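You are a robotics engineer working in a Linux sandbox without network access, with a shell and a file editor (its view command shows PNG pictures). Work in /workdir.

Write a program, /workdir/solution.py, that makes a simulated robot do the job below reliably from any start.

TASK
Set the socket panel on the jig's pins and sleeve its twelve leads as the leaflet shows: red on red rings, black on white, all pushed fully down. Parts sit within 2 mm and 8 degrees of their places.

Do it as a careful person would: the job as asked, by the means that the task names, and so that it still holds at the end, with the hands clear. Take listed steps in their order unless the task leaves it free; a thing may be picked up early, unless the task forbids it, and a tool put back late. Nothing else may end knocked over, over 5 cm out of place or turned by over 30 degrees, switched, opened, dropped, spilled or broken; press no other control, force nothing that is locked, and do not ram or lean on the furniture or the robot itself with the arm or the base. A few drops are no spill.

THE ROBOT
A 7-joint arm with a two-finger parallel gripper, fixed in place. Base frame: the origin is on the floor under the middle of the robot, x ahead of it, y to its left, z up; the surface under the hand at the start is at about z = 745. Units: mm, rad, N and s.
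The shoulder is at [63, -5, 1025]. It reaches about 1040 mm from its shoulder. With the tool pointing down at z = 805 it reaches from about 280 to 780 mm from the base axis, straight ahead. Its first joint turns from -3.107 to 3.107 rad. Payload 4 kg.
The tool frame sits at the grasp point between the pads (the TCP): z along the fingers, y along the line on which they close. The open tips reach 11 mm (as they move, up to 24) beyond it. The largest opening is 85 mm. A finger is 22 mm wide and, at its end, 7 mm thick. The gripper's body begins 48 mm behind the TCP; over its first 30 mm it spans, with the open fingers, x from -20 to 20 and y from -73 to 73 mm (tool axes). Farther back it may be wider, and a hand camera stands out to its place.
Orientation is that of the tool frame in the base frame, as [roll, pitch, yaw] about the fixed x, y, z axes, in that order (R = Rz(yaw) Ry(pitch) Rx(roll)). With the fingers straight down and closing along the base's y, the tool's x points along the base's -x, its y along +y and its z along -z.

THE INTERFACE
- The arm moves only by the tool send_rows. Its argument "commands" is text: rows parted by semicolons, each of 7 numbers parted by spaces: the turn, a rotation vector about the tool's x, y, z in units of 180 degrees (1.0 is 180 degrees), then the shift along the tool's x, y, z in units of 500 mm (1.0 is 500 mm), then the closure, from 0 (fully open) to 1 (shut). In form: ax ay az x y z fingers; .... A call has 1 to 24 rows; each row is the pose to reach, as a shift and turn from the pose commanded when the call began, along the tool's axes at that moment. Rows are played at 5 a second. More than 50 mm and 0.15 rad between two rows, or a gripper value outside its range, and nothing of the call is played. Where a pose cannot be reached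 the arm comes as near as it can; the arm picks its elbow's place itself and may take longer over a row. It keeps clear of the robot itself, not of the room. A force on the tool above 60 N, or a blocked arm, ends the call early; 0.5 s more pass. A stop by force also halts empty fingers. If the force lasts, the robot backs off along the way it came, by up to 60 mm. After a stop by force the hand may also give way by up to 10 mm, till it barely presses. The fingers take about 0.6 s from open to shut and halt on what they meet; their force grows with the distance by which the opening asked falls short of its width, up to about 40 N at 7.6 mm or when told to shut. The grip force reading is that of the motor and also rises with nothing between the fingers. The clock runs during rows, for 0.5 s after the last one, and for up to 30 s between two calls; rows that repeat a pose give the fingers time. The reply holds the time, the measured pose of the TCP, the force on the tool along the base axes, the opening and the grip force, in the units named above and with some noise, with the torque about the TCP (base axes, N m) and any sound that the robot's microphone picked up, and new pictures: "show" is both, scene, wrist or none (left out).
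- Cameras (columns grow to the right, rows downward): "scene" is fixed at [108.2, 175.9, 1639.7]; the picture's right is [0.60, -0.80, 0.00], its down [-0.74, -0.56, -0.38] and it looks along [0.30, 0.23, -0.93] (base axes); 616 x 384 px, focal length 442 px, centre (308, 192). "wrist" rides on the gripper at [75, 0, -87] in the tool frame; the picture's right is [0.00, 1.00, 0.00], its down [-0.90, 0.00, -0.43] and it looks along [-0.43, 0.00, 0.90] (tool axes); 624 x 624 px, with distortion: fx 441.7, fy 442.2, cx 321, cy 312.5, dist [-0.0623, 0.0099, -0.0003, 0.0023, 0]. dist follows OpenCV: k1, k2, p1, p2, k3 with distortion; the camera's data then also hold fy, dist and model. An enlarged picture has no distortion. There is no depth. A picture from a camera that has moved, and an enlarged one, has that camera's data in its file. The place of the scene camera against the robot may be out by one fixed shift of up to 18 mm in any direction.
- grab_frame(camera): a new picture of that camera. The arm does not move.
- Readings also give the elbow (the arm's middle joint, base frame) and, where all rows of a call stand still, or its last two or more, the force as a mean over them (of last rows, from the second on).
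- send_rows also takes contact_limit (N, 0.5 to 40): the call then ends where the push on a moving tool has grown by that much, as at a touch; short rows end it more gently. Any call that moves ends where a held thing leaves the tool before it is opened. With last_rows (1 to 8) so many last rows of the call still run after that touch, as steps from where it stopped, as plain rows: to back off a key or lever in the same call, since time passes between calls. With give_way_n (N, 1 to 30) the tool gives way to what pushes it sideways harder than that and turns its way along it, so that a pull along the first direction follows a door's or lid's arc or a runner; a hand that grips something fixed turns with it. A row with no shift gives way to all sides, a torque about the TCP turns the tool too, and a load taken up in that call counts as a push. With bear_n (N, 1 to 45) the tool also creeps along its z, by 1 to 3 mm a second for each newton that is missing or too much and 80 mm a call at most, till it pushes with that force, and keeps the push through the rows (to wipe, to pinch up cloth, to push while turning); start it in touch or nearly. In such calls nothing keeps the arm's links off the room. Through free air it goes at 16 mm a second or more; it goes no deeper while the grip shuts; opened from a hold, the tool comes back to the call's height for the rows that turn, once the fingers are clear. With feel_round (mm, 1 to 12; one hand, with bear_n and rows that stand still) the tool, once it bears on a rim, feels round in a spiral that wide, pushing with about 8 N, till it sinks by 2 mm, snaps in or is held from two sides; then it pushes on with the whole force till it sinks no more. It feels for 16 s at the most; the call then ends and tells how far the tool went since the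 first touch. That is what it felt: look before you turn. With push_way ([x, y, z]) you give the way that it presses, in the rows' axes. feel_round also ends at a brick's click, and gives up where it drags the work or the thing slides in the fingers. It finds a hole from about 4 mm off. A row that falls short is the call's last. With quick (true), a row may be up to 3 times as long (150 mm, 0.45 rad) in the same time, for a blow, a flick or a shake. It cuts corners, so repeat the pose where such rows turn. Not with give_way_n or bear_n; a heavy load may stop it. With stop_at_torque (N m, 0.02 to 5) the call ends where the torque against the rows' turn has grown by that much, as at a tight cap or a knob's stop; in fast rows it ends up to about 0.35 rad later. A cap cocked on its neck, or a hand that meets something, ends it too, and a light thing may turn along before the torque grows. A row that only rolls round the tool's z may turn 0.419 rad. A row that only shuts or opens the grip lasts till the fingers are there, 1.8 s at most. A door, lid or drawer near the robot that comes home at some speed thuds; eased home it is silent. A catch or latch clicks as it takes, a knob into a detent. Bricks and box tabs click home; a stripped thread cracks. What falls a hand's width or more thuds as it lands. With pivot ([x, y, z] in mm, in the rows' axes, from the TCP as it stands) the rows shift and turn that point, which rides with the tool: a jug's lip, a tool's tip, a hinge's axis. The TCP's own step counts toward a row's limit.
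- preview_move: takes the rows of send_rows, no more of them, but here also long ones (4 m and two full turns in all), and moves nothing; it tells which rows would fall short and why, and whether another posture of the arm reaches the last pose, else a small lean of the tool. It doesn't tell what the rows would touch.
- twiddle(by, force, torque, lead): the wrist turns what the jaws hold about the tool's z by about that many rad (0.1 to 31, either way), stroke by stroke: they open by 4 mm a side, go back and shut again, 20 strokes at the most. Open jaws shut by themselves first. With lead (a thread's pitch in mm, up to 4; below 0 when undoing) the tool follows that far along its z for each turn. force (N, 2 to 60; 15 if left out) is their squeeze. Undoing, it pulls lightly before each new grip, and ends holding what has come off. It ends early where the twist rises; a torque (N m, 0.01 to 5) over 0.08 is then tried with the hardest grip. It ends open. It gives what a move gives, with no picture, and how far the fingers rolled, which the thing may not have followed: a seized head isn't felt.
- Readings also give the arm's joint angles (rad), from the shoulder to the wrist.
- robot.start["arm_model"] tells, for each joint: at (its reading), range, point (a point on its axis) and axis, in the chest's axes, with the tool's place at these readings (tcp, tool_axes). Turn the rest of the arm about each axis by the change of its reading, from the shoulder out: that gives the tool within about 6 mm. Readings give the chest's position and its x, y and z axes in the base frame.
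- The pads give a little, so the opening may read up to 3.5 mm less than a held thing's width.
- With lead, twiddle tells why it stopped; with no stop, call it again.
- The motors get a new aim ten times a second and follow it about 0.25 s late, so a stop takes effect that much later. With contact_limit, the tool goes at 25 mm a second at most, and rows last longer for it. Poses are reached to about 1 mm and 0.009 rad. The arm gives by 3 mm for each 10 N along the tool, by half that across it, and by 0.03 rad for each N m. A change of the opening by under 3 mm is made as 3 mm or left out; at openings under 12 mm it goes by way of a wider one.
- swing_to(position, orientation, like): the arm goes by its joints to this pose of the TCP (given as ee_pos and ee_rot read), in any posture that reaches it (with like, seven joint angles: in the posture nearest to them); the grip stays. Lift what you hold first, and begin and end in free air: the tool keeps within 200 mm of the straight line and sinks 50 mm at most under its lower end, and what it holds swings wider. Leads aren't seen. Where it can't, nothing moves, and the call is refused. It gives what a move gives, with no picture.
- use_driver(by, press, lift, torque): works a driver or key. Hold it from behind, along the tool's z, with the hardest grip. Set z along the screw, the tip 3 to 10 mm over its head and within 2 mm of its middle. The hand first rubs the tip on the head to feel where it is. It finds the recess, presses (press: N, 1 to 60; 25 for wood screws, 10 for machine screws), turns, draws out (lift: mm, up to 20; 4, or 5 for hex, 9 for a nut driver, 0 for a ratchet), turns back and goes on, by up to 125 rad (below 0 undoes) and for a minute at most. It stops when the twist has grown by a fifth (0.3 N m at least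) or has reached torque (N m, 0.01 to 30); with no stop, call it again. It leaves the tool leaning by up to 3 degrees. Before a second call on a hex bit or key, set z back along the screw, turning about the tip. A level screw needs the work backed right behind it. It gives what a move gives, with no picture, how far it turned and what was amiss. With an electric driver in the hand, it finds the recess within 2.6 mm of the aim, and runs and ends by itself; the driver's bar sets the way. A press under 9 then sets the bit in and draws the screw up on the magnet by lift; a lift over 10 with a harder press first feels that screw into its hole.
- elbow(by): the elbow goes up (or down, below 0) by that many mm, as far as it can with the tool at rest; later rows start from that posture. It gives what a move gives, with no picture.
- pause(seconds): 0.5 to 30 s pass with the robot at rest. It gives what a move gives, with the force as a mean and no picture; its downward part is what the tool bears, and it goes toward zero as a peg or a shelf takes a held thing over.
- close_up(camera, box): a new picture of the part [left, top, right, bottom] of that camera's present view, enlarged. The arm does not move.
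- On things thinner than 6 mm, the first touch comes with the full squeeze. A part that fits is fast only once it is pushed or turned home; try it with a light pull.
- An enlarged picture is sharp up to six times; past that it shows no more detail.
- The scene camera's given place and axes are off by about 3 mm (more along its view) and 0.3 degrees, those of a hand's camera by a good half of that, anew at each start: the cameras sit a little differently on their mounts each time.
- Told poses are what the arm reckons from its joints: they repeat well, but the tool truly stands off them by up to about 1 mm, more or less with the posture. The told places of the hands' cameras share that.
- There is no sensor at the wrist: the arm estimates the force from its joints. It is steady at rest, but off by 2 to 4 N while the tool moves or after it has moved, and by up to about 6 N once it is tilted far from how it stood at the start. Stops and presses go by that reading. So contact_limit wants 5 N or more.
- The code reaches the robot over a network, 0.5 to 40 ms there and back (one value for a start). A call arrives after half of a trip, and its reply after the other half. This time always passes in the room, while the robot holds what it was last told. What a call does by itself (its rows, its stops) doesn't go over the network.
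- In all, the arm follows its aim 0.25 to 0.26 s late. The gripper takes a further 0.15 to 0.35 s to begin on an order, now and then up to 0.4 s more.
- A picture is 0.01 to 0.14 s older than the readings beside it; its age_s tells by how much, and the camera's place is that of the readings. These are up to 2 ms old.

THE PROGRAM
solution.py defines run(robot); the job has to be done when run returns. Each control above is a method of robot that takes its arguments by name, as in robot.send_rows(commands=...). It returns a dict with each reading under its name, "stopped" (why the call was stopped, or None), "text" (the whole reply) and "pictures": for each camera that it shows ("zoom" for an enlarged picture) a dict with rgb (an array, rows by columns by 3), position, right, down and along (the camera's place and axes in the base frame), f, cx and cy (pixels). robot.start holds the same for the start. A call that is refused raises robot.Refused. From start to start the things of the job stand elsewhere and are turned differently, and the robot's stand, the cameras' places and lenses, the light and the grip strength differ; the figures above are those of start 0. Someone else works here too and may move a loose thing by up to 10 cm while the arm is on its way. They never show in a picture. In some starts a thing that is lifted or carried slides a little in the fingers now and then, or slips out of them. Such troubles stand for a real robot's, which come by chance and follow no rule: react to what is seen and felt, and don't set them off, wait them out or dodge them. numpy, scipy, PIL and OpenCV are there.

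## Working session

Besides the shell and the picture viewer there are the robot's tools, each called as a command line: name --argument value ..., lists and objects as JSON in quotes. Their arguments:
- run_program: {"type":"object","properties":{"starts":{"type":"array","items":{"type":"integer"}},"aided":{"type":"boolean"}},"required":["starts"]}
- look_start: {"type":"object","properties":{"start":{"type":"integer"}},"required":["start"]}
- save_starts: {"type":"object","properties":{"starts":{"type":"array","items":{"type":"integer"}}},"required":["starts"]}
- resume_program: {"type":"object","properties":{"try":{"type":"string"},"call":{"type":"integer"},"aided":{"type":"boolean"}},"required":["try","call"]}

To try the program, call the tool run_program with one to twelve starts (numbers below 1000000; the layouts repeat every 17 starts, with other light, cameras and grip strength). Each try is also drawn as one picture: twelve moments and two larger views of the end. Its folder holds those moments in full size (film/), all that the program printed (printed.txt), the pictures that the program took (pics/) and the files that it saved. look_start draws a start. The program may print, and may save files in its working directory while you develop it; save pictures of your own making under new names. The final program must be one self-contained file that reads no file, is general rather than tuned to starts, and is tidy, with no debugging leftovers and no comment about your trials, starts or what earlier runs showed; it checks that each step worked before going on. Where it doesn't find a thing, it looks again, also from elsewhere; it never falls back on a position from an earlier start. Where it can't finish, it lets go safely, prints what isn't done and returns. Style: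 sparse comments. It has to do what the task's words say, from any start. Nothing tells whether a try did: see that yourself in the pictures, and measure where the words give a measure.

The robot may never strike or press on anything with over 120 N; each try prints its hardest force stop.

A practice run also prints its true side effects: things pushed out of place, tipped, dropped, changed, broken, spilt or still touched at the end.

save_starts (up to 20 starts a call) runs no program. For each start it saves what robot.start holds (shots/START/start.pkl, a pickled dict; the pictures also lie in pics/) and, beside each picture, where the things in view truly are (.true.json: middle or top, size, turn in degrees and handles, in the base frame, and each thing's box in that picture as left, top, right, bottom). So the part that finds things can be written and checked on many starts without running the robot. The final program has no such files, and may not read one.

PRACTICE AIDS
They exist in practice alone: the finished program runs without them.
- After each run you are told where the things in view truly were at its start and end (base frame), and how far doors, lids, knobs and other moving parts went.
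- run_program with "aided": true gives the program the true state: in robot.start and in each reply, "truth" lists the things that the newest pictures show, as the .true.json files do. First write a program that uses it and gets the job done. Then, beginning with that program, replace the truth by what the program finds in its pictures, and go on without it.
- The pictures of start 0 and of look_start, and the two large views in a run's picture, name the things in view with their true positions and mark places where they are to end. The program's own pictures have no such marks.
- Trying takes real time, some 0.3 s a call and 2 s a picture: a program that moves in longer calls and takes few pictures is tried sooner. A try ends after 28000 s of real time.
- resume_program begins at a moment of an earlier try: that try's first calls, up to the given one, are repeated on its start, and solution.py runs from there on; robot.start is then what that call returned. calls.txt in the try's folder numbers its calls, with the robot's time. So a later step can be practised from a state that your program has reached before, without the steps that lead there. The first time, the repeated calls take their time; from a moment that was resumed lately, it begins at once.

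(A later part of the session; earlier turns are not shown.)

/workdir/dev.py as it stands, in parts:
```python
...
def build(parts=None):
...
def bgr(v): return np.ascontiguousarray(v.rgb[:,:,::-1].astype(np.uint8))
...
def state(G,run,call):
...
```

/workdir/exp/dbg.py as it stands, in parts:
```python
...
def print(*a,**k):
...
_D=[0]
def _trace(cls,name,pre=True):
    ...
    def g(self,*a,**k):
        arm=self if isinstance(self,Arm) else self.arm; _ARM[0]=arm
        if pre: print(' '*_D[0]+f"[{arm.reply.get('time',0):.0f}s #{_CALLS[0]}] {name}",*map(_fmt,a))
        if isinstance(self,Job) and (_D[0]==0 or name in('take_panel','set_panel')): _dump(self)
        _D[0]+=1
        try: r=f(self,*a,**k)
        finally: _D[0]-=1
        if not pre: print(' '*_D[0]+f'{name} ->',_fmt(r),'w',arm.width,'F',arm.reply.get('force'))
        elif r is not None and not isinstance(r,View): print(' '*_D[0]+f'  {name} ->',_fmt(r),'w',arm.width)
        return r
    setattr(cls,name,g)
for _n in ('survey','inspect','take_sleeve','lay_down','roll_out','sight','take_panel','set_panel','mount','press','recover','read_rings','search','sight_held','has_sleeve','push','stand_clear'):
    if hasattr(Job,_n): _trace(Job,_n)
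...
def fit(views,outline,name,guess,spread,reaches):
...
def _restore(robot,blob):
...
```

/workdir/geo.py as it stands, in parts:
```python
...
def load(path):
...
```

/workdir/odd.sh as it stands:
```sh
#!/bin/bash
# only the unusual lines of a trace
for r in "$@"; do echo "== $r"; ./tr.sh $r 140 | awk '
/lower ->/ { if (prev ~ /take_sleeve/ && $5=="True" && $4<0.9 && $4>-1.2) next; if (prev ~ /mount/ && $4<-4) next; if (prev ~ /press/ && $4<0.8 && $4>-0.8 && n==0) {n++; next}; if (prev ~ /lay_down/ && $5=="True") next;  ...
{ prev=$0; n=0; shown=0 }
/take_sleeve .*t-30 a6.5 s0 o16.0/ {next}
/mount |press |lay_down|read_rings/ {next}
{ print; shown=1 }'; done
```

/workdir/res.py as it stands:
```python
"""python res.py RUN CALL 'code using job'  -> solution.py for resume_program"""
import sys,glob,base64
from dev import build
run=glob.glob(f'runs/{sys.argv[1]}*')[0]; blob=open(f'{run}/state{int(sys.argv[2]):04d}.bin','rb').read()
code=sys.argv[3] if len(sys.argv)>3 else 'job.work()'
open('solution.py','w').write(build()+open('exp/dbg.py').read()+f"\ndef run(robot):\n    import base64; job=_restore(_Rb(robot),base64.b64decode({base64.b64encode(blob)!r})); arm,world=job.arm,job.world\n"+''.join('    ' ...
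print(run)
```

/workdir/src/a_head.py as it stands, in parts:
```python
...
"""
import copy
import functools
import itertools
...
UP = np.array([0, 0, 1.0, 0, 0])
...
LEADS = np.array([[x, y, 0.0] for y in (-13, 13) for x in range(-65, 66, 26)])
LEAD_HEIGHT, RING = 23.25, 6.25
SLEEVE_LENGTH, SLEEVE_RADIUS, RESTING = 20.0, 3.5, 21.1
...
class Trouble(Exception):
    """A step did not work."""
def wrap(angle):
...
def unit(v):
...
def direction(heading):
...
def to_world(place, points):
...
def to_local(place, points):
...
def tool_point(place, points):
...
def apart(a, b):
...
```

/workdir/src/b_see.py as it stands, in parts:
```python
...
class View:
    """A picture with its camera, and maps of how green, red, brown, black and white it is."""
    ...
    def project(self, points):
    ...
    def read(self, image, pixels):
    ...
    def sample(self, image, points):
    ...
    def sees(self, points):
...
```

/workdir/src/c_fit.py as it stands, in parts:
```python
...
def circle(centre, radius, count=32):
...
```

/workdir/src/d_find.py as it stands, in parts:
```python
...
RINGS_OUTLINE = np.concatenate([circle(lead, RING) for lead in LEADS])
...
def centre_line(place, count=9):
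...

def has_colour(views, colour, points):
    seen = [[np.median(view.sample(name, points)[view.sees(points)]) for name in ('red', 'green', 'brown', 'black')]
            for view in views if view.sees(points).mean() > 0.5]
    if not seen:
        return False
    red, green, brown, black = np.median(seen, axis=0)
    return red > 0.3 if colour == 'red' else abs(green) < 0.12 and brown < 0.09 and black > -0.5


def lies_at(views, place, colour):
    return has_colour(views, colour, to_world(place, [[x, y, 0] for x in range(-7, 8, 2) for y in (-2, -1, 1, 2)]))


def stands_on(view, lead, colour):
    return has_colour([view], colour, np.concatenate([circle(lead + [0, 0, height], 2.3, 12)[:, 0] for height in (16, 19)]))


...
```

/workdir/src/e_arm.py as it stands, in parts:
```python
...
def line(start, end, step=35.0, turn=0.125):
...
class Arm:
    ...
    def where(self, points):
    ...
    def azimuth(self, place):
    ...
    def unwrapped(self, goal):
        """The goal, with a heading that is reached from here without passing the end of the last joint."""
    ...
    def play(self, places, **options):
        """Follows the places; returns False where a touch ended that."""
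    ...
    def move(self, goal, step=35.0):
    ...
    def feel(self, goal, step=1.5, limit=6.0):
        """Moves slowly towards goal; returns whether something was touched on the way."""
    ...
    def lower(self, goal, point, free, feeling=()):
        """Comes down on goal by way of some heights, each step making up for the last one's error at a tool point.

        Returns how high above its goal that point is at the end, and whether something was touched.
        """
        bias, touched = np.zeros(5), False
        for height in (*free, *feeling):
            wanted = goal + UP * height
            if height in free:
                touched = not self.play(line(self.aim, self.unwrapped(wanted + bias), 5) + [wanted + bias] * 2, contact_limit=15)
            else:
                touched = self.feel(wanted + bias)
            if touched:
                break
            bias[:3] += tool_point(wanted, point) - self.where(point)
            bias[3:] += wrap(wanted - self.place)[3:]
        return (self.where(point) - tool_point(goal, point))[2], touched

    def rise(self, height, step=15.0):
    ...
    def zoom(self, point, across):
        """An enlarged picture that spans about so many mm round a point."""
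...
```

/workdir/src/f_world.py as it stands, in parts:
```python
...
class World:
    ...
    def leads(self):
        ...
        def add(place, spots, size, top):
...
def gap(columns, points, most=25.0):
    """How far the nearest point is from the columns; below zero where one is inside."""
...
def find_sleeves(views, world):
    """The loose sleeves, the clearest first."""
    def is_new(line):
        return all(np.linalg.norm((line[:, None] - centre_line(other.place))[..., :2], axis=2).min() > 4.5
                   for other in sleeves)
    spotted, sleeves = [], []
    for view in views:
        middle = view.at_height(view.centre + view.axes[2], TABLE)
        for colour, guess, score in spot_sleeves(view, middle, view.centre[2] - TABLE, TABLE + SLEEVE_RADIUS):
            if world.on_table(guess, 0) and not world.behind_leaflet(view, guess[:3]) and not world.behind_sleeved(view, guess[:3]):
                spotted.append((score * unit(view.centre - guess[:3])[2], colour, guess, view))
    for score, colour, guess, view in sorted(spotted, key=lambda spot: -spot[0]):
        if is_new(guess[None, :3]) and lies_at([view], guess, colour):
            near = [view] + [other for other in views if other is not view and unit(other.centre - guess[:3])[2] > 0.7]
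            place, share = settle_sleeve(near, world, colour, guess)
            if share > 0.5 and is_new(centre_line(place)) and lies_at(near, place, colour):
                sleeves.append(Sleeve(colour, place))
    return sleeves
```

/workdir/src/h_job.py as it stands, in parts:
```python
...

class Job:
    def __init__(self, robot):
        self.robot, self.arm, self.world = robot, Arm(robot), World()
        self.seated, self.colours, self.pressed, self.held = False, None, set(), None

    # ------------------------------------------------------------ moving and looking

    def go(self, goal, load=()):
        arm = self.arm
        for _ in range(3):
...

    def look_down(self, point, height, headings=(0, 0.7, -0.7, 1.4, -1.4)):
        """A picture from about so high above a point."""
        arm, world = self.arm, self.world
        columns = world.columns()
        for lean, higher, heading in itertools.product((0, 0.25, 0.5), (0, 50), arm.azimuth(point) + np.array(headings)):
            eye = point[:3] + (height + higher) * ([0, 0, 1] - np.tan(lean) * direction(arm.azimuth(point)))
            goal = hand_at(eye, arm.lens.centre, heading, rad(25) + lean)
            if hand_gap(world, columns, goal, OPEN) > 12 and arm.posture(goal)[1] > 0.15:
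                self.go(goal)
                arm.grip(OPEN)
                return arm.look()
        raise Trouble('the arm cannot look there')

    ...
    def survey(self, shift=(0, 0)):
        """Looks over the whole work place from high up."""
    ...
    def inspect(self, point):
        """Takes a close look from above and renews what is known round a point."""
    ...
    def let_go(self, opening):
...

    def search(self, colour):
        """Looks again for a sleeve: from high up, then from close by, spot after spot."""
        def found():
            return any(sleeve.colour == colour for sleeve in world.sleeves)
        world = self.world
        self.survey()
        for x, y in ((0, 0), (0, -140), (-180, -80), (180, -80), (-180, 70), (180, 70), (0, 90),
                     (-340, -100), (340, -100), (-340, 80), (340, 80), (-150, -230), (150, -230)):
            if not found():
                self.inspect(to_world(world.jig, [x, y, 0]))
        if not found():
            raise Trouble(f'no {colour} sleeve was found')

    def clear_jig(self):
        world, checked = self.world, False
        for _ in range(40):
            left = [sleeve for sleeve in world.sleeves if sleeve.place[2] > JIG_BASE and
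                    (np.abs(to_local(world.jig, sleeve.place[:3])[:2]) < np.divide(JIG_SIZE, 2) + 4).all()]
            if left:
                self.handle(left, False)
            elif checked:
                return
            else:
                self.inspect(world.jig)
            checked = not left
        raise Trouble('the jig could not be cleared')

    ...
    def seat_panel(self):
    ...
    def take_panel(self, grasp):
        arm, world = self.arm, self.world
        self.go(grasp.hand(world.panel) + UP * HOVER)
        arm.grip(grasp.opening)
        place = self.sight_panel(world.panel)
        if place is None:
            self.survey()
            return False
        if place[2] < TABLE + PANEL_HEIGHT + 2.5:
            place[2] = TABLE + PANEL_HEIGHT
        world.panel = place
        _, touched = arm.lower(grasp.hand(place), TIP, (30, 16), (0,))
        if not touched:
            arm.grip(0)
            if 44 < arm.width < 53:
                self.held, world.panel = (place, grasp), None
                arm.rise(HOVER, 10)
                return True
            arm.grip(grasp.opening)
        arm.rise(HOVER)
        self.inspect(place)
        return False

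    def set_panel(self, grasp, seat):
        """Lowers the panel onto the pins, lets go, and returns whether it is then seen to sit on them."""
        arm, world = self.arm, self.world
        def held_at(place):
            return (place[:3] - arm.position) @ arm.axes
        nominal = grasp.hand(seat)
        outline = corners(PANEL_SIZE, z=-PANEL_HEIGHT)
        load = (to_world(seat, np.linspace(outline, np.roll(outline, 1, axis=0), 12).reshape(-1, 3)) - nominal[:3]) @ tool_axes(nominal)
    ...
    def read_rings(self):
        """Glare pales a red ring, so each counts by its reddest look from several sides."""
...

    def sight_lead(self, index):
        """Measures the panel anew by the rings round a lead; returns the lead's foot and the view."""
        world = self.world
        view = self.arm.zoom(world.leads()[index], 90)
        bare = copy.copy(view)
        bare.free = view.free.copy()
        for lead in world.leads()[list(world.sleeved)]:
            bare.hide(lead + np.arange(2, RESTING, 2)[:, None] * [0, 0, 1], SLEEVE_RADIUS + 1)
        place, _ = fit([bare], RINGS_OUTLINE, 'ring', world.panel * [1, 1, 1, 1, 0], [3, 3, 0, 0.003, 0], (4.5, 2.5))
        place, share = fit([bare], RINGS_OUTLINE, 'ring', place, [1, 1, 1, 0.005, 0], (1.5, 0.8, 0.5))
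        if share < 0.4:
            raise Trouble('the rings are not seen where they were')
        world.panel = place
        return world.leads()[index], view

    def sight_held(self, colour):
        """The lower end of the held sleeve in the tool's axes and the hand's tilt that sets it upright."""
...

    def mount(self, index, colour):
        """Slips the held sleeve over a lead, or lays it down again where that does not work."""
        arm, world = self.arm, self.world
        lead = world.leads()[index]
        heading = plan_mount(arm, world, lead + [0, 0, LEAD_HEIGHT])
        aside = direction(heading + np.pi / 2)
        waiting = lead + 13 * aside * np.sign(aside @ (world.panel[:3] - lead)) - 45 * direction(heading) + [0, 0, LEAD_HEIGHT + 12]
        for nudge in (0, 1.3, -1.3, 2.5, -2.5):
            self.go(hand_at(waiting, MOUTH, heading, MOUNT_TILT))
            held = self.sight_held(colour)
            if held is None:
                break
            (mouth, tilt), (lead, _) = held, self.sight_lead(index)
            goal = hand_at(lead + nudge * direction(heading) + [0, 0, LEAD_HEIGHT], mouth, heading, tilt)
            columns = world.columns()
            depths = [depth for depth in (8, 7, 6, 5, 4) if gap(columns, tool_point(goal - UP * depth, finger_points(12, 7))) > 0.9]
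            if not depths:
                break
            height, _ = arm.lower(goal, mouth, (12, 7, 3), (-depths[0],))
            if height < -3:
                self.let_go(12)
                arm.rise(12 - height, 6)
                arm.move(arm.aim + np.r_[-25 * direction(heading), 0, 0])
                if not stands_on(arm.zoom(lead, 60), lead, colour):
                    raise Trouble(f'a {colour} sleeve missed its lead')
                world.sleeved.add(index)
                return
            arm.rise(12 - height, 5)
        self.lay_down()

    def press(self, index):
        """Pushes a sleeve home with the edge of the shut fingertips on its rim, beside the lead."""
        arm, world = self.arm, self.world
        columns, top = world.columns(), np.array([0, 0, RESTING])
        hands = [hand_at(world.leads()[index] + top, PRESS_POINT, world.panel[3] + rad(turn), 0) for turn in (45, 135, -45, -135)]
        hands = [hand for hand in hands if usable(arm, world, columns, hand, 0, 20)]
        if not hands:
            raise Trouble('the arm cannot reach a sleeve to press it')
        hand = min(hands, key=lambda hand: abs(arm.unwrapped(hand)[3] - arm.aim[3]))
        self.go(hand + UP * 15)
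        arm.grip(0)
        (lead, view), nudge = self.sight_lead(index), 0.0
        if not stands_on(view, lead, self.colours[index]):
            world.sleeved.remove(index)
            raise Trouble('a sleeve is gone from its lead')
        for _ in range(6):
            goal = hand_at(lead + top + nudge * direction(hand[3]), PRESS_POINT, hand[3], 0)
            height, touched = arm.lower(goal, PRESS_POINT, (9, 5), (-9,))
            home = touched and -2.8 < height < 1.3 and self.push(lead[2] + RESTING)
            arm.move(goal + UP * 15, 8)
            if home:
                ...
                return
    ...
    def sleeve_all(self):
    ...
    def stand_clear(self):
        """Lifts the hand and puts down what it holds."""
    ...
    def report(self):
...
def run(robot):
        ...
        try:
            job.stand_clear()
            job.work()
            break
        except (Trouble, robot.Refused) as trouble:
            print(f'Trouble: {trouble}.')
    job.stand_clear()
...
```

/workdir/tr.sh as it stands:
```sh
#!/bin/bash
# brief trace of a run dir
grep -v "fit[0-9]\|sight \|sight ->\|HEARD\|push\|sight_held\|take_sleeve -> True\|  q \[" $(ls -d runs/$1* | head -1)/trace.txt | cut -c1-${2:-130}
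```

```bash
cd /workdir && cat > t15.py <<'EOF'
from dev import *
import re
exec(build()+open('exp/dbg.py').read())
rows=[]
for run in ['034_start16','035_start0','035_start1','035_start2','035_start3','035_start43','035_start25']:
    d=f'runs/{run}'
    if not os.path.exists(d+'/trace.txt'): continue
    ev=[(int(m[1]),m[2],int(m[3])) for m in re.finditer(r'^\[\d+s #(\d+)\] (mount|press) (\d+)',open(d+'/trace.txt').read(),re.M)]
    sts=sorted(int(f[-8:-4]) for f in glob.glob(d+'/state*.bin'))
    zs=sorted((int(f.split('/')[-1].split('_')[0]),f) for f in glob.glob(d+'/pics/*_zoom.png'))
    for call,kind,idx in ev:
        if run.endswith('25') and call>460: break
        SAVE=False; job=_restore(None,open(f'{d}/state{call:04d}.bin','rb').read()); w=job.world
        nxt=min([s for s in sts if s>call]+[9999])
        mine=[f for c,f in zs if call+1<c<=nxt+1]
        use=[(mine[1],False),(mine[-1],True)] if kind=='mount' else [(mine[0],True)]
        for f,has in use:
            v=View(load(f[:-4]),job.arm.level)
            p,s=fit([v],RINGS_OUTLINE,'ring',w.panel*[1,1,1,1,0],[3,3,0,0.003,0],(4.5,2.5,1))
            lead=to_world(p,LEADS)[idx]
            out=[]
            for pts in (np.concatenate([circle(lead+[0,0,h],2.3,12)[:,0] for h in (16,19)]),circle(lead+[0,0,20.5],2.5,16)[:,0]):
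                out+=[np.median(v.sample(n,pts)) for n in ('red','green','brown','black','dark')]
            ang=np.degrees(np.arccos(unit(v.centre-lead)[2]))
            rows.append((run,call,kind,idx,job.colours[idx],has,s,ang,*out))
pickle.dump(rows,open('/tmp/t15.pkl','wb'))
for col in('red','black'):
  for kind,has in(('mount',False),('mount',True),('press',True)):
    a=np.array([r[6:] for r in rows if r[4]==col and r[2]==kind and r[5]==has]); builtins.print(col,kind,has,len(a)); builtins.print('  min',a.min(0)); builtins.print('  max',a.max(0))
EOF
python t15.py
```

```text
Traceback (most recent call last):
  File "/workdir/t15.py", line 16, in <module>
    use=[(mine[1],False),(mine[-1],True)] if kind=='mount' else [(mine[0],True)]
          ~~~~^^^
IndexError: list index out of range
```

```bash
cd /workdir && ls runs/035_start0/pics | grep png | sed -n 20,40p | tr '\n' ' '; ls runs/035_start0/state* | sed -n 5,12p | tr '\n' ' '; grep -n close_up runs/035_start0/calls.txt | head -8
```

```text
112_zoom.png 118_zoom.png 140_zoom.png 154_zoom.png 155_zoom.png 164_zoom.png 171_zoom.png 192_zoom.png 205_zoom.png 206_zoom.png 215_zoom.png 216_zoom.png 224_zoom.png 225_zoom.png 234_zoom.png 240_wrist.png 244_zoom.png 265_zoom.png 279_zoom.png 280_zoom.png 288_zoom.png runs/035_start0/state0025.bin runs/035_start0/state0032.bin runs/035_start0/state0040.bin runs/035_start0/state0049.bin runs/035_start0/state0060.bin runs/035_start0/state0067.bin runs/035_start0/state0079.bin runs/035_start0/state0092.bin 17:17 41.0 s close_up
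71:71 120.0 s close_up
83:83 142.0 s close_up
84:84 142.1 s close_up
92:92 154.2 s close_up
97:97 165.0 s close_up
116:116 195.4 s close_up
128:128 216.6 s close_up
```

```bash
cd /workdir && cat >> dev.py <<'EOF'
def shots(d):
    """call number -> picture path (without suffix)"""
    calls=[l.split() for l in open(d+'/calls.txt')]; out={}
    for kind,name in(('zoom','close_up'),('wrist','grab_frame')):
        fs=sorted((f for f in glob.glob(f'{d}/pics/*_{kind}.png') if '/000_' not in f),key=lambda f:int(f.split('/')[-1].split('_')[0]))
        out.update(zip([int(c[0]) for c in calls if c[3]==name],[f[:-4] for f in fs]))
    return dict(sorted(out.items()))
EOF
python - <<'EOF'
import re
s=open('/workdir/t15.py').read()
s=s.replace("zs=sorted((int(f.split('/')[-1].split('_')[0]),f) for f in glob.glob(d+'/pics/*_zoom.png'))","zs=[(c,f+'.png') for c,f in shots(d).items() if 'zoom' in f]").replace("call+1<c<=nxt+1","call<c<=nxt")
open('/workdir/t15.py','w').write(s)
EOF
python t15.py
```

```text
red mount False 24
  min [ 0.51 32.34 -2.11  0.32 -1.28 -1.5  -1.56 -2.17  0.32 -1.33 -1.52 -1.58]
  max [ 0.9  33.4  -0.95  0.43 -0.51 -0.88 -0.9  -1.03  0.43 -0.56 -0.91 -0.91]
red mount True 24
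  min [ 0.66 26.32  0.51 -1.93 -0.04 -1.89 -2.19  0.52 -1.97 -0.06 -1.96 -2.38]
  max [ 0.83 28.42  0.63 -1.36  0.05 -1.43 -1.34  0.63 -1.21  0.01 -1.58 -1.67]
red press True 24
  min [ 0.43 22.85  0.51 -2.29 -0.02 -1.75 -1.84  0.61 -2.91 -0.06 -1.84 -1.94]
  max [ 0.94 24.04  0.65 -1.56  0.06 -0.79 -0.73  0.69 -1.91  0.   -1.05 -0.8 ]
black mount False 46
  min [ 0.45 32.03 -2.19  0.04 -1.34 -1.43 -1.58 -2.23  0.01 -1.37 -1.42 -1.58]
  max [ 0.87 33.53 -0.12  0.43 -0.04  0.13 -0.53 -0.02  0.43 -0.01 -0.1  -0.91]
black mount True 46
  min [ 0.5  21.19 -0.15 -0.05 -0.11 -0.34 -0.82 -0.09 -0.06 -0.09 -0.36 -1.11]
  max [ 0.8  32.97  0.02  0.06  0.04  0.47 -0.38  0.04  0.02  0.04  0.34 -0.59]
black press True 40
  min [ 0.37 22.26 -0.15 -0.02 -0.1   0.1  -0.51 -0.1  -0.03 -0.1   0.25 -0.49]
  max [ 0.84 23.92  0.01  0.06  0.02  1.22 -0.18  0.02  0.02  0.02  1.43 -0.13]
```

```bash
cd /workdir && python - <<'EOF'
import pickle,numpy as np
np.set_printoptions(precision=2,suppress=True,linewidth=200)
rows=pickle.load(open('/tmp/t15.pkl','rb'))
for r in rows:
    if r[4]=='black' and ((not r[5] and r[9]<0.25) or (r[5] and (r[9]>0.035 or r[11]<-0.25))): print(r[:6],np.array(r[6:]))
EOF
./tr.sh 035_start25 110 | sed -n '/press 9/,$p' | head -50
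```

```text
('035_start2', 281, 'mount', 0, 'black', True) [ 0.57 27.14 -0.15  0.05 -0.04  0.03 -0.5  -0.01 -0.02  0.02  0.11 -0.67]
('035_start2', 410, 'mount', 8, 'black', True) [ 0.74 21.19 -0.01 -0.03  0.03 -0.34 -0.82 -0.   -0.03  0.03 -0.36 -1.11]
('035_start43', 282, 'mount', 0, 'black', True) [ 0.59 27.71 -0.13  0.04 -0.11  0.02 -0.56 -0.09 -0.03 -0.09 -0.24 -0.83]
('035_start43', 547, 'press', 2, 'black', True) [ 0.57 23.63 -0.12  0.05 -0.09  0.24 -0.39 -0.09 -0.03 -0.09  0.34 -0.4 ]
('035_start43', 556, 'press', 3, 'black', True) [ 0.59 23.76 -0.11  0.04 -0.1   0.21 -0.41 -0.1  -0.01 -0.1   0.33 -0.42]
('035_start43', 567, 'press', 5, 'black', True) [ 0.8  23.72 -0.14  0.05 -0.1   0.3  -0.37 -0.08 -0.02 -0.08  0.41 -0.37]
('035_start43', 578, 'press', 7, 'black', True) [ 0.67 23.67 -0.12  0.05 -0.09  0.17 -0.44 -0.09 -0.03 -0.09  0.25 -0.44]
('035_start43', 599, 'press', 10, 'black', True) [ 0.77 23.53 -0.12  0.06 -0.1   0.27 -0.36 -0.08 -0.02 -0.08  0.4  -0.41]
('035_start43', 610, 'press', 11, 'black', True) [ 0.8  23.44 -0.11  0.06 -0.09  0.36 -0.33 -0.08 -0.01 -0.08  0.45 -0.36]
('035_start25', 358, 'mount', 5, 'black', False) [ 0.51 33.04 -0.12  0.04 -0.04  0.04 -0.62 -0.03  0.01 -0.02 -0.17 -1.03]
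('035_start25', 358, 'mount', 5, 'black', True) [ 0.5  32.97 -0.14  0.06 -0.06  0.08 -0.55 -0.02  0.01 -0.01 -0.15 -1.03]
('035_start25', 426, 'mount', 5, 'black', False) [ 0.52 32.63 -0.12  0.04 -0.04  0.13 -0.53 -0.02  0.01 -0.01 -0.1  -0.96]
('035_start25', 426, 'mount', 5, 'black', True) [ 0.52 32.64 -0.14  0.05 -0.05  0.   -0.68 -0.02  0.01 -0.01 -0.2  -1.08]
[365s #221] press 9
 lower -> h 0.26 True off 0.40 -0.58 w 0.0
[376s #230] take_sleeve black[351.0, 614.1, 748.5, 1.4] G(turn180 t-30 a6.5 s0 o16.0 m4.5)
 lower -> h -0.79 True off -0.11 0.44 w 16.0
[400s #243] mount 0 black
 lower -> h -5.98 False off -0.09 0.21 w 7.2
[425s #257] take_sleeve black[308.1, 464.4, 748.5, -0.0] G(turn0 t-30 a6.5 s0 o16.0 m4.5)
 lower -> h -0.32 True off 0.12 -0.15 w 16.0
[449s #270] mount 2 black
 lower -> h -7.76 False off -0.00 0.53 w 7.2
[470s #283] take_sleeve black[244.5, 467.7, 748.5, 1.9] G(turn0 t-30 a6.5 s0 o16.0 m4.5)
 lower -> h -0.47 True off -0.30 0.49 w 16.0
[489s #295] mount 3 black
 lower -> h -4.77 False off -0.02 -0.22 w 6.8
[505s #307] take_sleeve black[444.5, 307.7, 748.5, 2.0] G(turn0 t-30 a6.5 s0 o16.0 m4.5)
 lower -> h -0.49 True off 0.02 -0.31 w 16.0
[524s #319] mount 5 black
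 lower -> h -6.78 False off -0.03 -0.54 w 6.8
Trouble: a black sleeve missed its lead.
[547s #333] stand_clear
[548s #334] survey
[562s #345] take_sleeve black[378.1, 390.1, 748.5, 0.5] G(turn180 t-30 a6.5 s0 o16.0 m4.5)
 lower -> h -0.62 True off 0.28 -0.12 w 16.3
[592s #358] mount 5 black
 lower -> h -1.23 True off 0.05 0.31 w 7.2
 lower -> h -1.34 True off -1.30 -0.06 w 7.2
 lower -> h -0.66 True off 0.47 0.15 w 7.2
 lower -> h 1.04 True off 0.15 0.44 w 7.2
 lower -> h -1.14 True off 0.89 0.30 w 7.2
 [657s #405] lay_down
  lower -> h -0.47 True off 0.14 -0.18 w 7.2
[679s #414] take_sleeve black[365.3, 387.2, 748.5, 0.5] G(turn0 t-30 a6.5 s0 o16.0 m4.5)
 lower -> h -0.57 True off 0.13 -0.52 w 16.0
[702s #426] mount 5 black
 lower -> h -1.17 True off -0.06 0.77 w 6.8
 lower -> h 1.08 True off -0.27 0.05 w 6.8
 lower -> h -1.17 True off 0.06 0.20 w 6.8
 lower -> h 1.07 True off -0.50 1.47 w 6.8
 lower -> h 0.98 True off -0.21 0.26 w 6.8
 [760s #472] lay_down
  lower -> h -0.44 True off -1.80 -0.19 w 6.8
[776s #480] take_sleeve black[365.3, 387.2, 748.5, 0.5] G(turn0 t-30 a6.5 s0 o16.0 m4.5)
 lower -> h -0.54 True off 0.09 0.30 w 16.0
[791s #491] mount 5 black
 lower -> h -0.95 True off 0.05 0.30 w 6.8
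 lower -> h -3.03 True off -0.36 0.34 w 6.8
Trouble: a black sleeve missed its lead.
[821s #513] stand_clear
[822s #514] survey
[835s #525] take_sleeve black[280.7, 741.1, 748.5, 2.7] G(turn270 t25 a-2 s0 o29.0 m4.5)
```

```bash
cd /workdir && grep -A22 "#170\] mount" runs/035_start0/trace.txt | cut -c1-170; sed -n 170,201p runs/035_start0/calls.txt | cut -c1-140; grep -A22 "#216\] mount" runs/035_start1/trace.txt | cut -c1-170
```

```text
[286s #170] mount 6 red
 [294s #173] sight_held red
    fit19 red 1.00 [482.83, 388.81, 818.37, 2.35, 1.58] moved [-0.08, 0.18, 1.61, 0.0, 0.01]
   sight_held -> ([-3.41, 0.09, 28.25],1.03) w 6.8
   fit20 ring 0.95 [497.43, 375.94, 773.12, 5.49, 0.0] moved [0.66, -0.78, 1.58, -0.0, 0.0]
 lower -> h 2.74 True off 0.36 -0.06 w 6.8
 [304s #182] sight_held red
    fit21 red 1.00 [483.17, 389.01, 818.92, 2.35, 1.58] moved [-0.1, 0.16, 1.62, 0.0, 0.01]
   sight_held -> ([-3.41, 0.03, 28.23],1.04) w 6.8
   fit22 ring 0.95 [497.62, 375.78, 773.33, 5.49, 0.0] moved [0.09, -0.1, 0.21, 0.0, 0.0]
 lower -> h 2.52 True off -0.74 -0.05 w 6.8
 [314s #191] sight_held red
    fit23 red 1.00 [482.9, 388.97, 818.48, 2.35, 1.58] moved [-0.1, 0.15, 1.61, 0.0, 0.01]
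   sight_held -> ([-3.42, 0.02, 28.23],1.04) w 6.8
   fit24 ring 0.95 [497.81, 375.64, 773.27, 5.49, 0.0] moved [-0.02, 0.03, -0.06, 0.0, 0.0]
 lower -> h -7.97 False off 0.07 0.47 w 6.8
[326s #201] inspect [458.51, 494.38, 748.5, 2.94, 0.0]
   q [0.95, 0.63, 0.09, 1.72, -0.13, 0.36, 0.11] planned [0.46, 0.73, -0.69, 1.72, 0.96, 0.55, -0.79]
   fit25 white 0.44 [497.58, 375.26, 770.0, 5.5, 0.0] moved [0.87, -0.04, 0.0, 0.0, 0.0]
[335s #206] take_sleeve red[459.1, 492.9, 748.5, 2.9] G(turn180 t0 a16 s0 o12.5 m2.8)
 [342s #209] sight red[459.1, 492.9, 748.5, 2.9]
    fit26 red 1.00 [459.49, 492.85, 748.5, 2.93, 0.0] moved [0.0, 0.0, 0.0, 0.0, 0.0]
   sight -> [459.49, 492.85, 748.5, 2.93, 0.0] w 12.4
170 286.4 s send_rows
171 286.4 s preview_move
172 291.4 s send_rows
173 294.5 s send_rows
174 294.5 s close_up
175 294.7 s close_up
176 297.8 s send_rows
177 298.9 s send_rows
178 300.0 s send_rows
179 301.4 s send_rows
180 302.8 s send_rows
181 302.8 s preview_move
182 304.1 s send_rows
183 304.2 s close_up
184 304.3 s close_up
185 307.4 s send_rows
186 308.5 s send_rows
187 309.6 s send_rows
188 311.2 s send_rows
189 312.5 s send_rows
190 312.5 s preview_move
191 313.9 s send_rows
192 313.9 s close_up
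193 314.0 s close_up
194 317.1 s send_rows
195 318.4 s send_rows
196 319.6 s send_rows
197 321.7 s send_rows
198 323.1 s send_rows
199 324.8 s send_rows
200 325.9 s send_rows
201 325.9 s close_up
[388s #216] mount 4 red
 [398s #219] sight_held red
    fit25 red 1.00 [562.31, 379.75, 819.17, -0.79, 1.58] moved [0.03, -0.21, 1.41, 0.0, 0.01]
   sight_held -> ([-3.59, 0.16, 28.34],1.03) w 6.8
   fit26 ring 0.95 [567.15, 375.99, 772.11, 5.5, 0.0] moved [0.18, -0.17, -0.36, -0.0, 0.0]
 lower -> h 2.39 True off 0.27 -0.04 w 6.8
 [407s #228] sight_held red
    fit27 red 0.95 [561.64, 379.69, 818.56, -0.78, 1.58] moved [0.01, -0.23, 1.41, 0.0, 0.01]
   sight_held -> ([-3.58, 0.21, 28.34],1.03) w 6.8
   fit28 ring 0.95 [567.15, 376.16, 772.4, 5.5, 0.0] moved [-0.15, 0.14, 0.29, 0.0, 0.0]
 lower -> h 2.19 True off -0.46 0.04 w 6.8
 [417s #237] sight_held red
    fit29 red 1.00 [562.0, 379.42, 818.82, -0.79, 1.58] moved [-0.0, -0.23, 1.41, 0.0, 0.01]
   sight_held -> ([-3.6, 0.22, 28.32],1.04) w 6.8
   fit30 ring 0.95 [566.91, 375.95, 772.21, 5.5, 0.0] moved [0.1, -0.09, -0.19, -0.0, 0.0]
 lower -> h -7.84 False off 0.25 0.37 w 6.8
[429s #247] take_sleeve red[547.4, 196.4, 748.5, 1.1] G(turn0 t-30 a6.5 s0 o16.0 m4.5)
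 [438s #251] sight red[547.4, 196.4, 748.5, 1.1]
    fit31 red 1.00 [548.39, 198.61, 748.5, 1.09, 0.0] moved [-0.0, -0.01, 0.0, -0.0, 0.0]
   sight -> [548.39, 198.61, 748.5, 1.09, 0.0] w 16.0
 lower -> h -0.99 True off 0.72 0.13 w 16.0
  take_sleeve -> True w 6.8
[451s #260] mount 6 red
```

```bash
cd /workdir && cp -r src keep/src_035 && python - <<'EOF'
def sub(f,a,b,n=1):
    s=open(f).read(); assert s.count(a)>=1,(f,a); open(f,'w').write(s.replace(a,b) if n==0 else s.replace(a,b,n))
f='src/d_find.py'
sub(f,"def has_colour(views, colour, points):","def has_colour(views, colour, points, tint):")
sub(f,"abs(green) < 0.12 and brown < 0.09 and black > -0.5","abs(green) < tint and brown < 0.09 and black > -0.6")
sub(f,"""    return has_colour(views, colour, to_world(place, [[x, y, 0] for x in range(-7, 8, 2) for y in (-2, -1, 1, 2)]))""",
"""    return has_colour(views, colour, to_world(place, [[x, y, 0] for x in range(-7, 8, 2) for y in (-2, -1, 1, 2)]), 0.12)""")
sub(f,"""def stands_on(view, lead, colour):
    return has_colour([view], colour, np.concatenate([circle(lead + [0, 0, height], 2.3, 12)[:, 0] for height in (16, 19)]))""",
"""def stands_on(view, lead, colour):
    points = np.concatenate([circle(lead + [0, 0, height], 2.3, 12)[:, 0] for height in (16, 19)])
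    return has_colour([view], colour, points, 0.2)""")
f='src/e_arm.py'
sub(f,"""        bias, touched = np.zeros(5), False
        for height in (*free, *feeling):
            wanted = goal + UP * height
            if height in free:
                touched = not self.play(line(self.aim, self.unwrapped(wanted + bias), 5) + [wanted + bias] * 2, contact_limit=15)
            else:
                touched = self.feel(wanted + bias)
            if touched:
                break
            bias[:3] += tool_point(wanted, point) - self.where(point)
            bias[3:] += wrap(wanted - self.place)[3:]
        return (self.where(point) - tool_point(goal, point))[2], touched
""","""        def above():
            return (self.where(point) - tool_point(goal, point))[2]
        bias, touched, doubted = np.zeros(5), False, False
        for height in (*free, *feeling):
            wanted = goal + UP * height
            if height in free:
                touched = not self.play(line(self.aim, self.unwrapped(wanted + bias), 5) + [wanted + bias] * 2, contact_limit=15)
            else:
                touched = self.feel(wanted + bias)
                if touched and above() > 1.5 and not doubted:  # the force reading also jumps where a joint reverses
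                    touched, doubted = self.feel(wanted + bias), True
            if touched:
                break
            bias[:3] += tool_point(wanted, point) - self.where(point)
            bias[3:] += wrap(wanted - self.place)[3:]
        return above(), touched
""")
f='src/h_job.py'
sub(f,"""    def look_down(self, point, height, headings=(0, 0.7, -0.7, 1.4, -1.4)):
        \"\"\"A picture from about so high above a point.\"\"\"
""","""    def look_down(self, point, height, leans=(0, 0.25, 0.5)):
        \"\"\"A picture of a point from about so high above it.\"\"\"
""")
sub(f,"itertools.product((0, 0.25, 0.5), (0, 50), arm.azimuth(point) + np.array(headings)):","itertools.product(leans, (0, 50), arm.azimuth(point) + np.array([0, 0.7, -0.7, 1.4, -1.4])):")
sub(f,"""    def sight_lead(self, index):
        \"\"\"Measures the panel anew by the rings round a lead; returns the lead's foot and the view.\"\"\"
        world = self.world
        view = self.arm.zoom(world.leads()[index], 90)
        bare = copy.copy(view)
""","""    def refit_panel(self, view):
        world = self.world
        bare = copy.copy(view)
""")
sub(f,"""        world.panel = place
        return world.leads()[index], view
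""","""        world.panel = place

    def sight_lead(self, index):
        \"\"\"Measures a lead's foot anew by the rings round it, and tells whether it wears its sleeve.\"\"\"
        view = self.arm.zoom(self.world.leads()[index], 90)
        self.refit_panel(view)
        lead = self.world.leads()[index]
        return lead, stands_on(view, lead, self.colours[index])

    def check_leads(self):
        \"\"\"Renews which leads wear their sleeves, by a slanting look that tells a sleeve from its ring.\"\"\"
        world = self.world
        view = self.look_down(world.panel, 170, (0.5, 0.6, 0.4))
        self.refit_panel(view)
        for index, lead in enumerate(world.leads()):
            if view.sees(lead + np.array([[0, 0, 0], [0, 0, RESTING]])).all():
                worn = stands_on(view, lead, self.colours[index])
                world.sleeved = world.sleeved | {index} if worn else world.sleeved - {index}
        self.pressed &= world.sleeved
""")
sub(f,"""            (mouth, tilt), (lead, _) = held, self.sight_lead(index)
            goal =""","""            (mouth, tilt), (lead, worn) = held, self.sight_lead(index)
            if worn:
                world.sleeved.add(index)
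                break
            goal =""")
sub(f,"""            height, _ = arm.lower(goal, mouth, (12, 7, 3), (-depths[0],))
            if height < -3:
                self.let_go(12)
                arm.rise(12 - height, 6)
                arm.move(arm.aim + np.r_[-25 * direction(heading), 0, 0])
                if not stands_on(arm.zoom(lead, 60), lead, colour):
                    raise Trouble(f'a {colour} sleeve missed its lead')
                world.sleeved.add(index)
                return
""","""            height, touched = arm.lower(goal, mouth, (12, 7, 3), (-depths[0],))
            if height < -3 and (not touched or self.has_entered(lead, colour)):
                self.let_go(12)
                world.sleeved.add(index)
                arm.rise(12 - height, 6)
                arm.move(arm.aim + np.r_[-25 * direction(heading), 0, 0])
                if not self.sight_lead(index)[1]:
                    raise Trouble(f'a {colour} sleeve missed its lead')
                return
""")
sub(f,"""    def mount(self, index, colour):""","""    def has_entered(self, lead, colour):
        held = self.sight_held(colour)
        if held is None:
            return False
        mouth = self.arm.where(held[0])
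        return apart(mouth, lead) < 2.2 and mouth[2] < lead[2] + LEAD_HEIGHT - 2

    def mount(self, index, colour):""")
sub(f,"""        (lead, view), nudge = self.sight_lead(index), 0.0
        if not stands_on(view, lead, self.colours[index]):
            world.sleeved.remove(index)
            raise""","""        (lead, worn), nudge = self.sight_lead(index), 0.0
        if not worn:
            raise""")
sub(f,"""        self.survey()
        if not self.seated:
            self.seat_panel()
        self.colours = self.colours or self.read_rings()
        self.sleeve_all()
""","""        if self.colours:
            self.check_leads()
        self.survey()
        if not self.seated:
            self.seat_panel()
        self.colours = self.colours or self.read_rings()
        self.sleeve_all()
        self.check_leads()
        if len(self.pressed) < len(LEADS):
            raise Trouble('a sleeve is not seen on its lead')
""")
sub(f,"""    job.stand_clear()
    job.report()""","""    try:
        job.stand_clear()
    except (Trouble, robot.Refused) as trouble:
        print(f'Trouble: {trouble}.')
    job.report()""")
sub('exp/dbg.py',"'has_sleeve',","'has_entered','check_leads',")
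sub('exp/dbg.py',"        elif r is not None","        elif name=='check_leads': print(' '*_D[0]+'  check_leads ->',sorted(self.world.sleeved),sorted(self.pressed))\n        elif r is not None")
EOF
grep -n "black > -0" src/*.py; python res.py 035_start25 513 "
job.held=None
for _ in range(3):
    try:
        job.stand_clear(); job.work(); break
    except Trouble as t: print(f'Trouble: {t}')
job.report()"
```

```text
src/d_find.py:105:    return red > 0.3 if colour == 'red' else abs(green) < tint and brown < 0.09 and black > -0.6
runs/035_start25
```

```bash
cd /workdir && sed -i 's/black > -0.6/black > -0.5/' src/d_find.py && python res.py 035_start25 513 "
for _ in range(3):
    try:
        job.stand_clear(); job.work(); break
    except Trouble as t: print(f'Trouble: {t}')
job.report()"
```

```text
runs/035_start25
```

resume_program --try "035_start25" --call 513

```text
start 25: the program ran to its end; ended at 2770 s after 1309 calls; force stops 0; side effects: none; picture: runs/036_start25/film.png
truly, at the start (base frame, mm): twelve-up socket panel middle [310.0, 354.0, 763.0], turned 151.0 degrees; long black sleeve middle [352.0, 613.0, 749.0], turned -10.0 degrees; long black sleeve middle [309.0, 464.0, 749.0], turned 88.0 degrees; long black sleeve middle [329.0, 491.0, 761.0], turned -152.0 degrees; long black sleeve middle [427.0, 361.0, 748.0], turned -114.0 degrees; long black sleeve middle [379.0, 389.0, 749.0], turned 119.0 degrees; long black sleeve middle [510.0, 414.0, 761.0], turned -56.0 degrees; long black sleeve middle [319.0, 760.0, 749.0], turned -132.0 degrees; long black sleeve middle [282.0, 740.0, 749.0], turned -116.0 degrees; long red sleeve middle [570.0, 400.0, 749.0], turned 79.0 degrees; long red sleeve middle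 [642.0, 301.0, 749.0], turned 137.0 degrees; long red sleeve middle [433.0, 234.0, 749.0], turned -59.0 degrees; long red sleeve middle [722.0, 278.0, 749.0], turned -99.0 degrees
truly, at the end (base frame, mm): twelve-up socket panel middle [425.0, 447.0, 779.0], turned -45.0 degrees; long black sleeve middle [370.0, 484.0, 784.0], turned -42.0 degrees; long black sleeve middle [407.0, 447.0, 784.0], turned -45.0 degrees; long black sleeve middle [425.0, 429.0, 784.0], turned -23.0 degrees; long black sleeve middle [407.0, 484.0, 784.0], turned 148.0 degrees; long black sleeve middle [462.0, 392.0, 804.0], turned 163.0 degrees; long black sleeve middle [462.0, 392.0, 784.0], turned -148.0 degrees; long black sleeve middle [462.0, 429.0, 784.0], turned -73.0 degrees; long black sleeve middle [425.0, 466.0, 784.0], turned -23.0 degrees; long red sleeve middle [388.0, 502.0, 783.0], turned -44.0 degrees; long red sleeve middle [388.0, 465.0, 783.0], turned -43.0 degrees; long red sleeve middle [444.0, 447.0, 783.0], turned -47.0 degrees; long red sleeve middle [444.0, 410.0, 783.0], turned -45.0 degrees; leaflet middle [540.0, 634.0, 878.0], turned -45.0 degrees
Trouble: no black sleeve could be taken
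Trouble: no black sleeve could be taken
Trouble: no black sleeve could be taken
Not done: 1 leads are bare and 7 sleeves are not pushed home.
```

```bash
cd /workdir && ./odd.sh 036_start25 | head -60
```

```text
== 036_start25
[0s #513] stand_clear
[822s #514] check_leads
  check_leads -> [0, 1, 2, 3, 4, 6, 9] [1, 4, 6, 9]
[833s #519] survey
[842s #528] take_sleeve black[426.7, 362.3, 748.5, 2.7] G(turn90 t0 a4 s0 o29.0 m3.6)
[971s #600] take_sleeve black[280.8, 741.3, 748.5, 2.7] G(turn270 t25 a-2 s0 o29.0 m4.5)
[1042s #645] take_sleeve black[317.6, 760.9, 748.5, 2.4] G(turn246 t40 a-0.5 s0 o30.1 m4.5)
[1118s #690] search black
 [1118s #690] survey
 [1132s #701] inspect [425.3, 447.25, 770.0]
 [1142s #704] inspect [326.32, 348.24, 770.0]
 [1144s #707] inspect [241.45, 517.94, 770.0]
 [1148s #710] inspect [496.03, 263.41, 770.0]
 [1152s #713] inspect [347.51, 624.02, 770.0]
[1157s #716] inspect [366.69, 551.87, 748.5, 0.8, 0.0]
[1160s #719] search black
 [1160s #719] survey
 [1169s #728] inspect [425.3, 447.25, 770.0]
 [1179s #731] inspect [326.32, 348.24, 770.0]
 [1182s #734] inspect [241.45, 517.94, 770.0]
 [1185s #737] inspect [496.03, 263.41, 770.0]
 [1190s #740] inspect [347.51, 624.02, 770.0]
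[1194s #743] inspect [366.08, 551.37, 748.5, 0.79, 0.0]
[1199s #746] search black
 [1199s #746] survey
 [1208s #755] inspect [425.3, 447.25, 770.0]
 [1216s #758] inspect [326.32, 348.24, 770.0]
[1219s #761] inspect [284.41, 510.39, 748.5, 0.82, 0.0]
[1224s #764] search black
 [1224s #764] survey
 [1232s #773] inspect [425.3, 447.25, 770.0]
 [1241s #776] inspect [326.32, 348.24, 770.0]
 [1244s #779] inspect [241.45, 517.94, 770.0]
 [1247s #782] inspect [496.03, 263.41, 770.0]
 [1252s #785] inspect [347.51, 624.02, 770.0]
 [1256s #788] inspect [602.09, 369.48, 770.0]
[1261s #791] inspect [530.09, 388.74, 748.5, 0.77, 0.0]
[1266s #794] search black
 [1266s #794] survey
 [1275s #803] inspect [425.3, 447.25, 770.0]
 [1284s #806] inspect [326.32, 348.24, 770.0]
[1287s #809] inspect [284.72, 510.99, 748.5, 0.82, 0.0]
[1292s #812] search black
 [1292s #812] survey
 [1301s #821] inspect [425.3, 447.25, 770.0]
 [1310s #824] inspect [326.32, 348.24, 770.0]
 [1313s #827] inspect [241.45, 517.94, 770.0]
 [1316s #830] inspect [496.03, 263.41, 770.0]
 [1321s #833] inspect [347.51, 624.02, 770.0]
 [1326s #836] inspect [602.09, 369.48, 770.0]
[1331s #839] inspect [531.54, 390.6, 748.5, 0.81, 0.0]
[1338s #842] search black
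 [1338s #842] survey
 [1347s #851] inspect [425.3, 447.25, 770.0]
 [1356s #854] inspect [326.32, 348.24, 770.0]
 [1359s #857] inspect [241.45, 517.94, 770.0]
 [1362s #860] inspect [496.03, 263.41, 770.0]
 [1367s #863] inspect [347.51, 624.02, 770.0]
[1372s #866] inspect [350.6, 535.61, 748.5, 0.79, 0.0]
```

```bash
cd /workdir && cat > t16.py <<'EOF'
from dev import *
exec(build()+open('exp/dbg.py').read())
job=state(globals(),'035_start43',57); w=job.world
d='runs/035_start43'; S=shots(d); f=[v for c,v in S.items() if 32<c<=37][0]; builtins.print(f)
v=View(load(f),job.arm.level); im=bgr(v)
for s in w.sleeves:
    builtins.print(s.colour,to_local(w.jig,s.place[:3]),s.inspected)
    u=v.project(s.place[:3]); cv2.circle(im,(int(u[0]),int(u[1])),22,(0,255,255),1)
cv2.imwrite('v/a.png',cv2.resize(im,None,fx=1.4,fy=1.4))
EOF
python t16.py
```

```text
runs/035_start43/pics/047_wrist
red [-58.25 -83.58 -21.5 ] False
red [296.81  43.88 -21.5 ] False
red [121.22 -81.14 -21.5 ] False
black [-336.77   67.75  -21.5 ] False
black [-116.26   83.49  -21.5 ] False
black [-140.24 -122.44  -21.5 ] False
black [-76.49  63.88 -21.5 ] False
black [ -84.71 -141.09  -21.5 ] False
red [ 68.5  56.2 -21.5] False
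black [ -7.17  52.97 -21.5 ] False
black [-37.71  63.14 -21.5 ] False
black [78.41 -5.44 -9.5 ] True
black [-113.25  -84.7   -21.5 ] False
```

View /workdir/v/a.png

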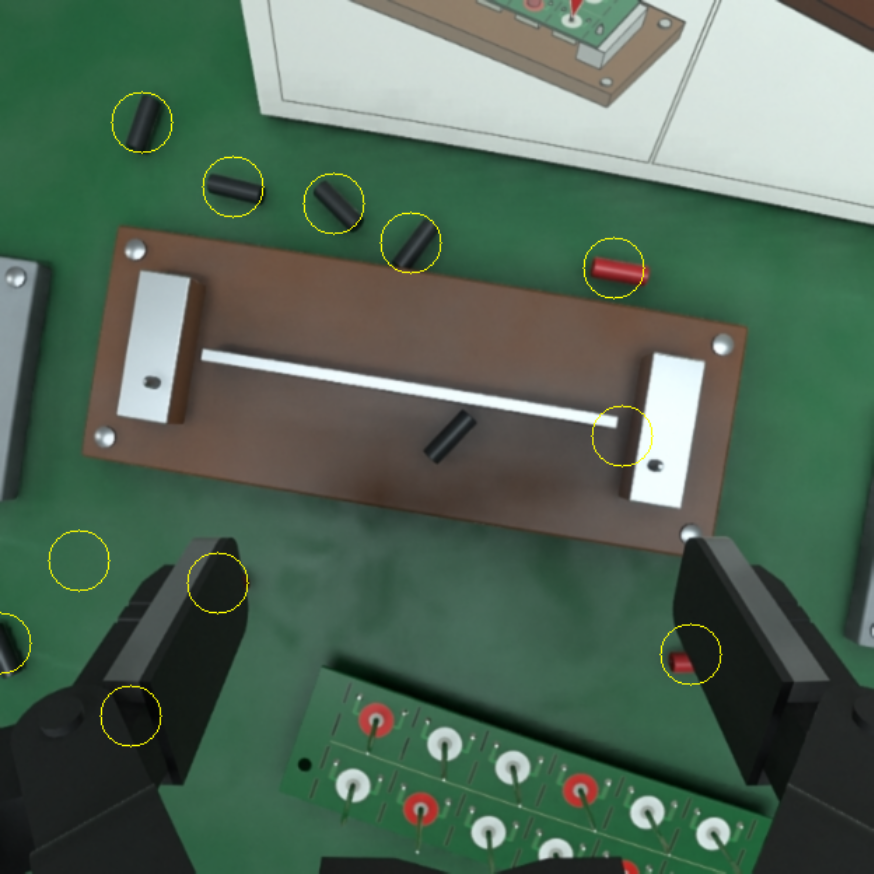

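```bash
cd /workdir && cat > ed.py <<'EOF'
def sub(f,a,b):
    f='/workdir/'+f; s=open(f).read(); assert s.count(a)==1,(f,s.count(a),a); open(f,'w').write(s.replace(a,b))
EOF
python - <<'EOF'
from ed import sub
f='src/f_world.py'
sub(f,"""    spotted, sleeves = [], []
""","""
    def has_room(place):
        higher = columns[columns[:, 5] > place[2] + SLEEVE_RADIUS + 0.5]
        return np.median([gap(higher, point[None]) for point in centre_line(place)]) > 1.2
    spotted, sleeves, columns = [], [], world.columns()
""")
sub(f,"if share > 0.5 and is_new(centre_line(place)) and lies_at(near, place, colour):","if share > 0.5 and is_new(centre_line(place)) and lies_at(near, place, colour) and has_room(place):")
f='src/h_job.py'
a=open('/workdir/'+f).read(); i=a.index('    def search(self, colour):'); j=a.index('    def clear_jig')
sub(f,a[i:j],'''    def search(self, colour):
        """Looks again for a sleeve: from high up, then from close by, spot after spot."""
        world = self.world
        self.survey()
        spots = list(to_world(world.jig, [[x, y, 0] for x, y in SEARCH_SPOTS]))
        for _ in range(3 * len(spots)):
            seen = [sleeve for sleeve in world.sleeves if sleeve.colour == colour]
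            if any(sleeve.inspected for sleeve in seen):
                return
            if seen:
                self.inspect(seen[0].place)
            elif spots:
                with contextlib.suppress(Trouble):
                    self.inspect(spots.pop(0))
        raise Trouble(f'no {colour} sleeve was found')

''')
sub(f,"""class Job:
""","""SEARCH_SPOTS = ((0, 0), (0, -140), (-180, -80), (180, -80), (-180, 70), (180, 70), (0, 90),
                (-340, -100), (340, -100), (-340, 80), (340, 80), (-150, -230), (150, -230))


class Job:
""")
sub('src/a_head.py',"import copy\n","import contextlib\nimport copy\n")
EOF
cat t7.py | head -40
```

```text
from dev import *
src=build().replace('sleeves.append(Sleeve(colour, place))','sleeves.append(Sleeve(colour, place)); sleeves[-1].score=(round(score,2),round(share,2))')
exec(src)
W={}
for k,f in data().items():
    if len(sys.argv)>1 and str(k) not in sys.argv[1:]: continue
    D=pickle.load(open(f,'rb')); V=views(globals(),D,'survey'); t0=time.time()
    w=World(); w.jig=fit(V,JIG_OUTLINE,'white',D['jig'],[5,5,0,.05,0],(3,1.5,1))[0]; w.jig[2]=JIG_TOP
    c=f'/tmp/w{k}.pkl'
    if os.path.exists(c): w.panel,w.leaflet,w.plates=pickle.load(open(c,'rb'))
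    else:
        w.panel=find_panel(V,w.jig,420,TABLE+PANEL_HEIGHT); w.panel[2]=TABLE+PANEL_HEIGHT; w.leaflet=find_leaflet(V); w.plates=find_plates(V,w.jig); pickle.dump((w.panel,w.leaflet,w.plates),open(c,'wb'))
    t0=time.time(); w.map_clutter(V); t1=time.time(); w.sleeves=find_sleeves(V,w); t2=time.time()
    T=[t for t in D['truth'] if 'sleeve' in t['name']]; used=set(); errs=[]; out=[]
    for s in w.sleeves:
        d=[apart(s.place,t['centre']) for t in T]; i=int(np.argmin(d))
        if d[i]<6 and s.colour in T[i]['name'] and i not in used:
            used.add(i); errs.append((d[i],abs(s.place[2]-T[i]['centre'][2]),*s.score))
            if d[i]>2.5 or errs[-1][1]>2: out.append(('off',s.colour,np.round(s.place[:3]-T[i]['centre'],1).tolist(),s.score))
        else: out.append(('false',s.colour,np.round(to_local(w.jig,s.place[:3])).tolist(),s.score))
    for i,t in enumerate(T):
        if i not in used: out.append(('MISS',t['name'][5:10],np.round(to_local(w.jig,t['centre'])).tolist()))
    e=np.array(errs); print(k,len(used),'/',len(T),'max',e[:,0].max().round(1),'min score',e[:,2:].min(0),f'{t1-t0:.1f}s {t2-t1:.1f}s',str(out).replace('np.float64',''))
    pickle.dump(dict(jig=w.jig,panel=w.panel,leaflet=w.leaflet,plates=w.plates,sleeves=[(s.colour,s.place) for s in w.sleeves],to_clutter=w.to_clutter,to_edge=w.to_edge),open(f'/tmp/world{k}.pkl','wb'))
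```

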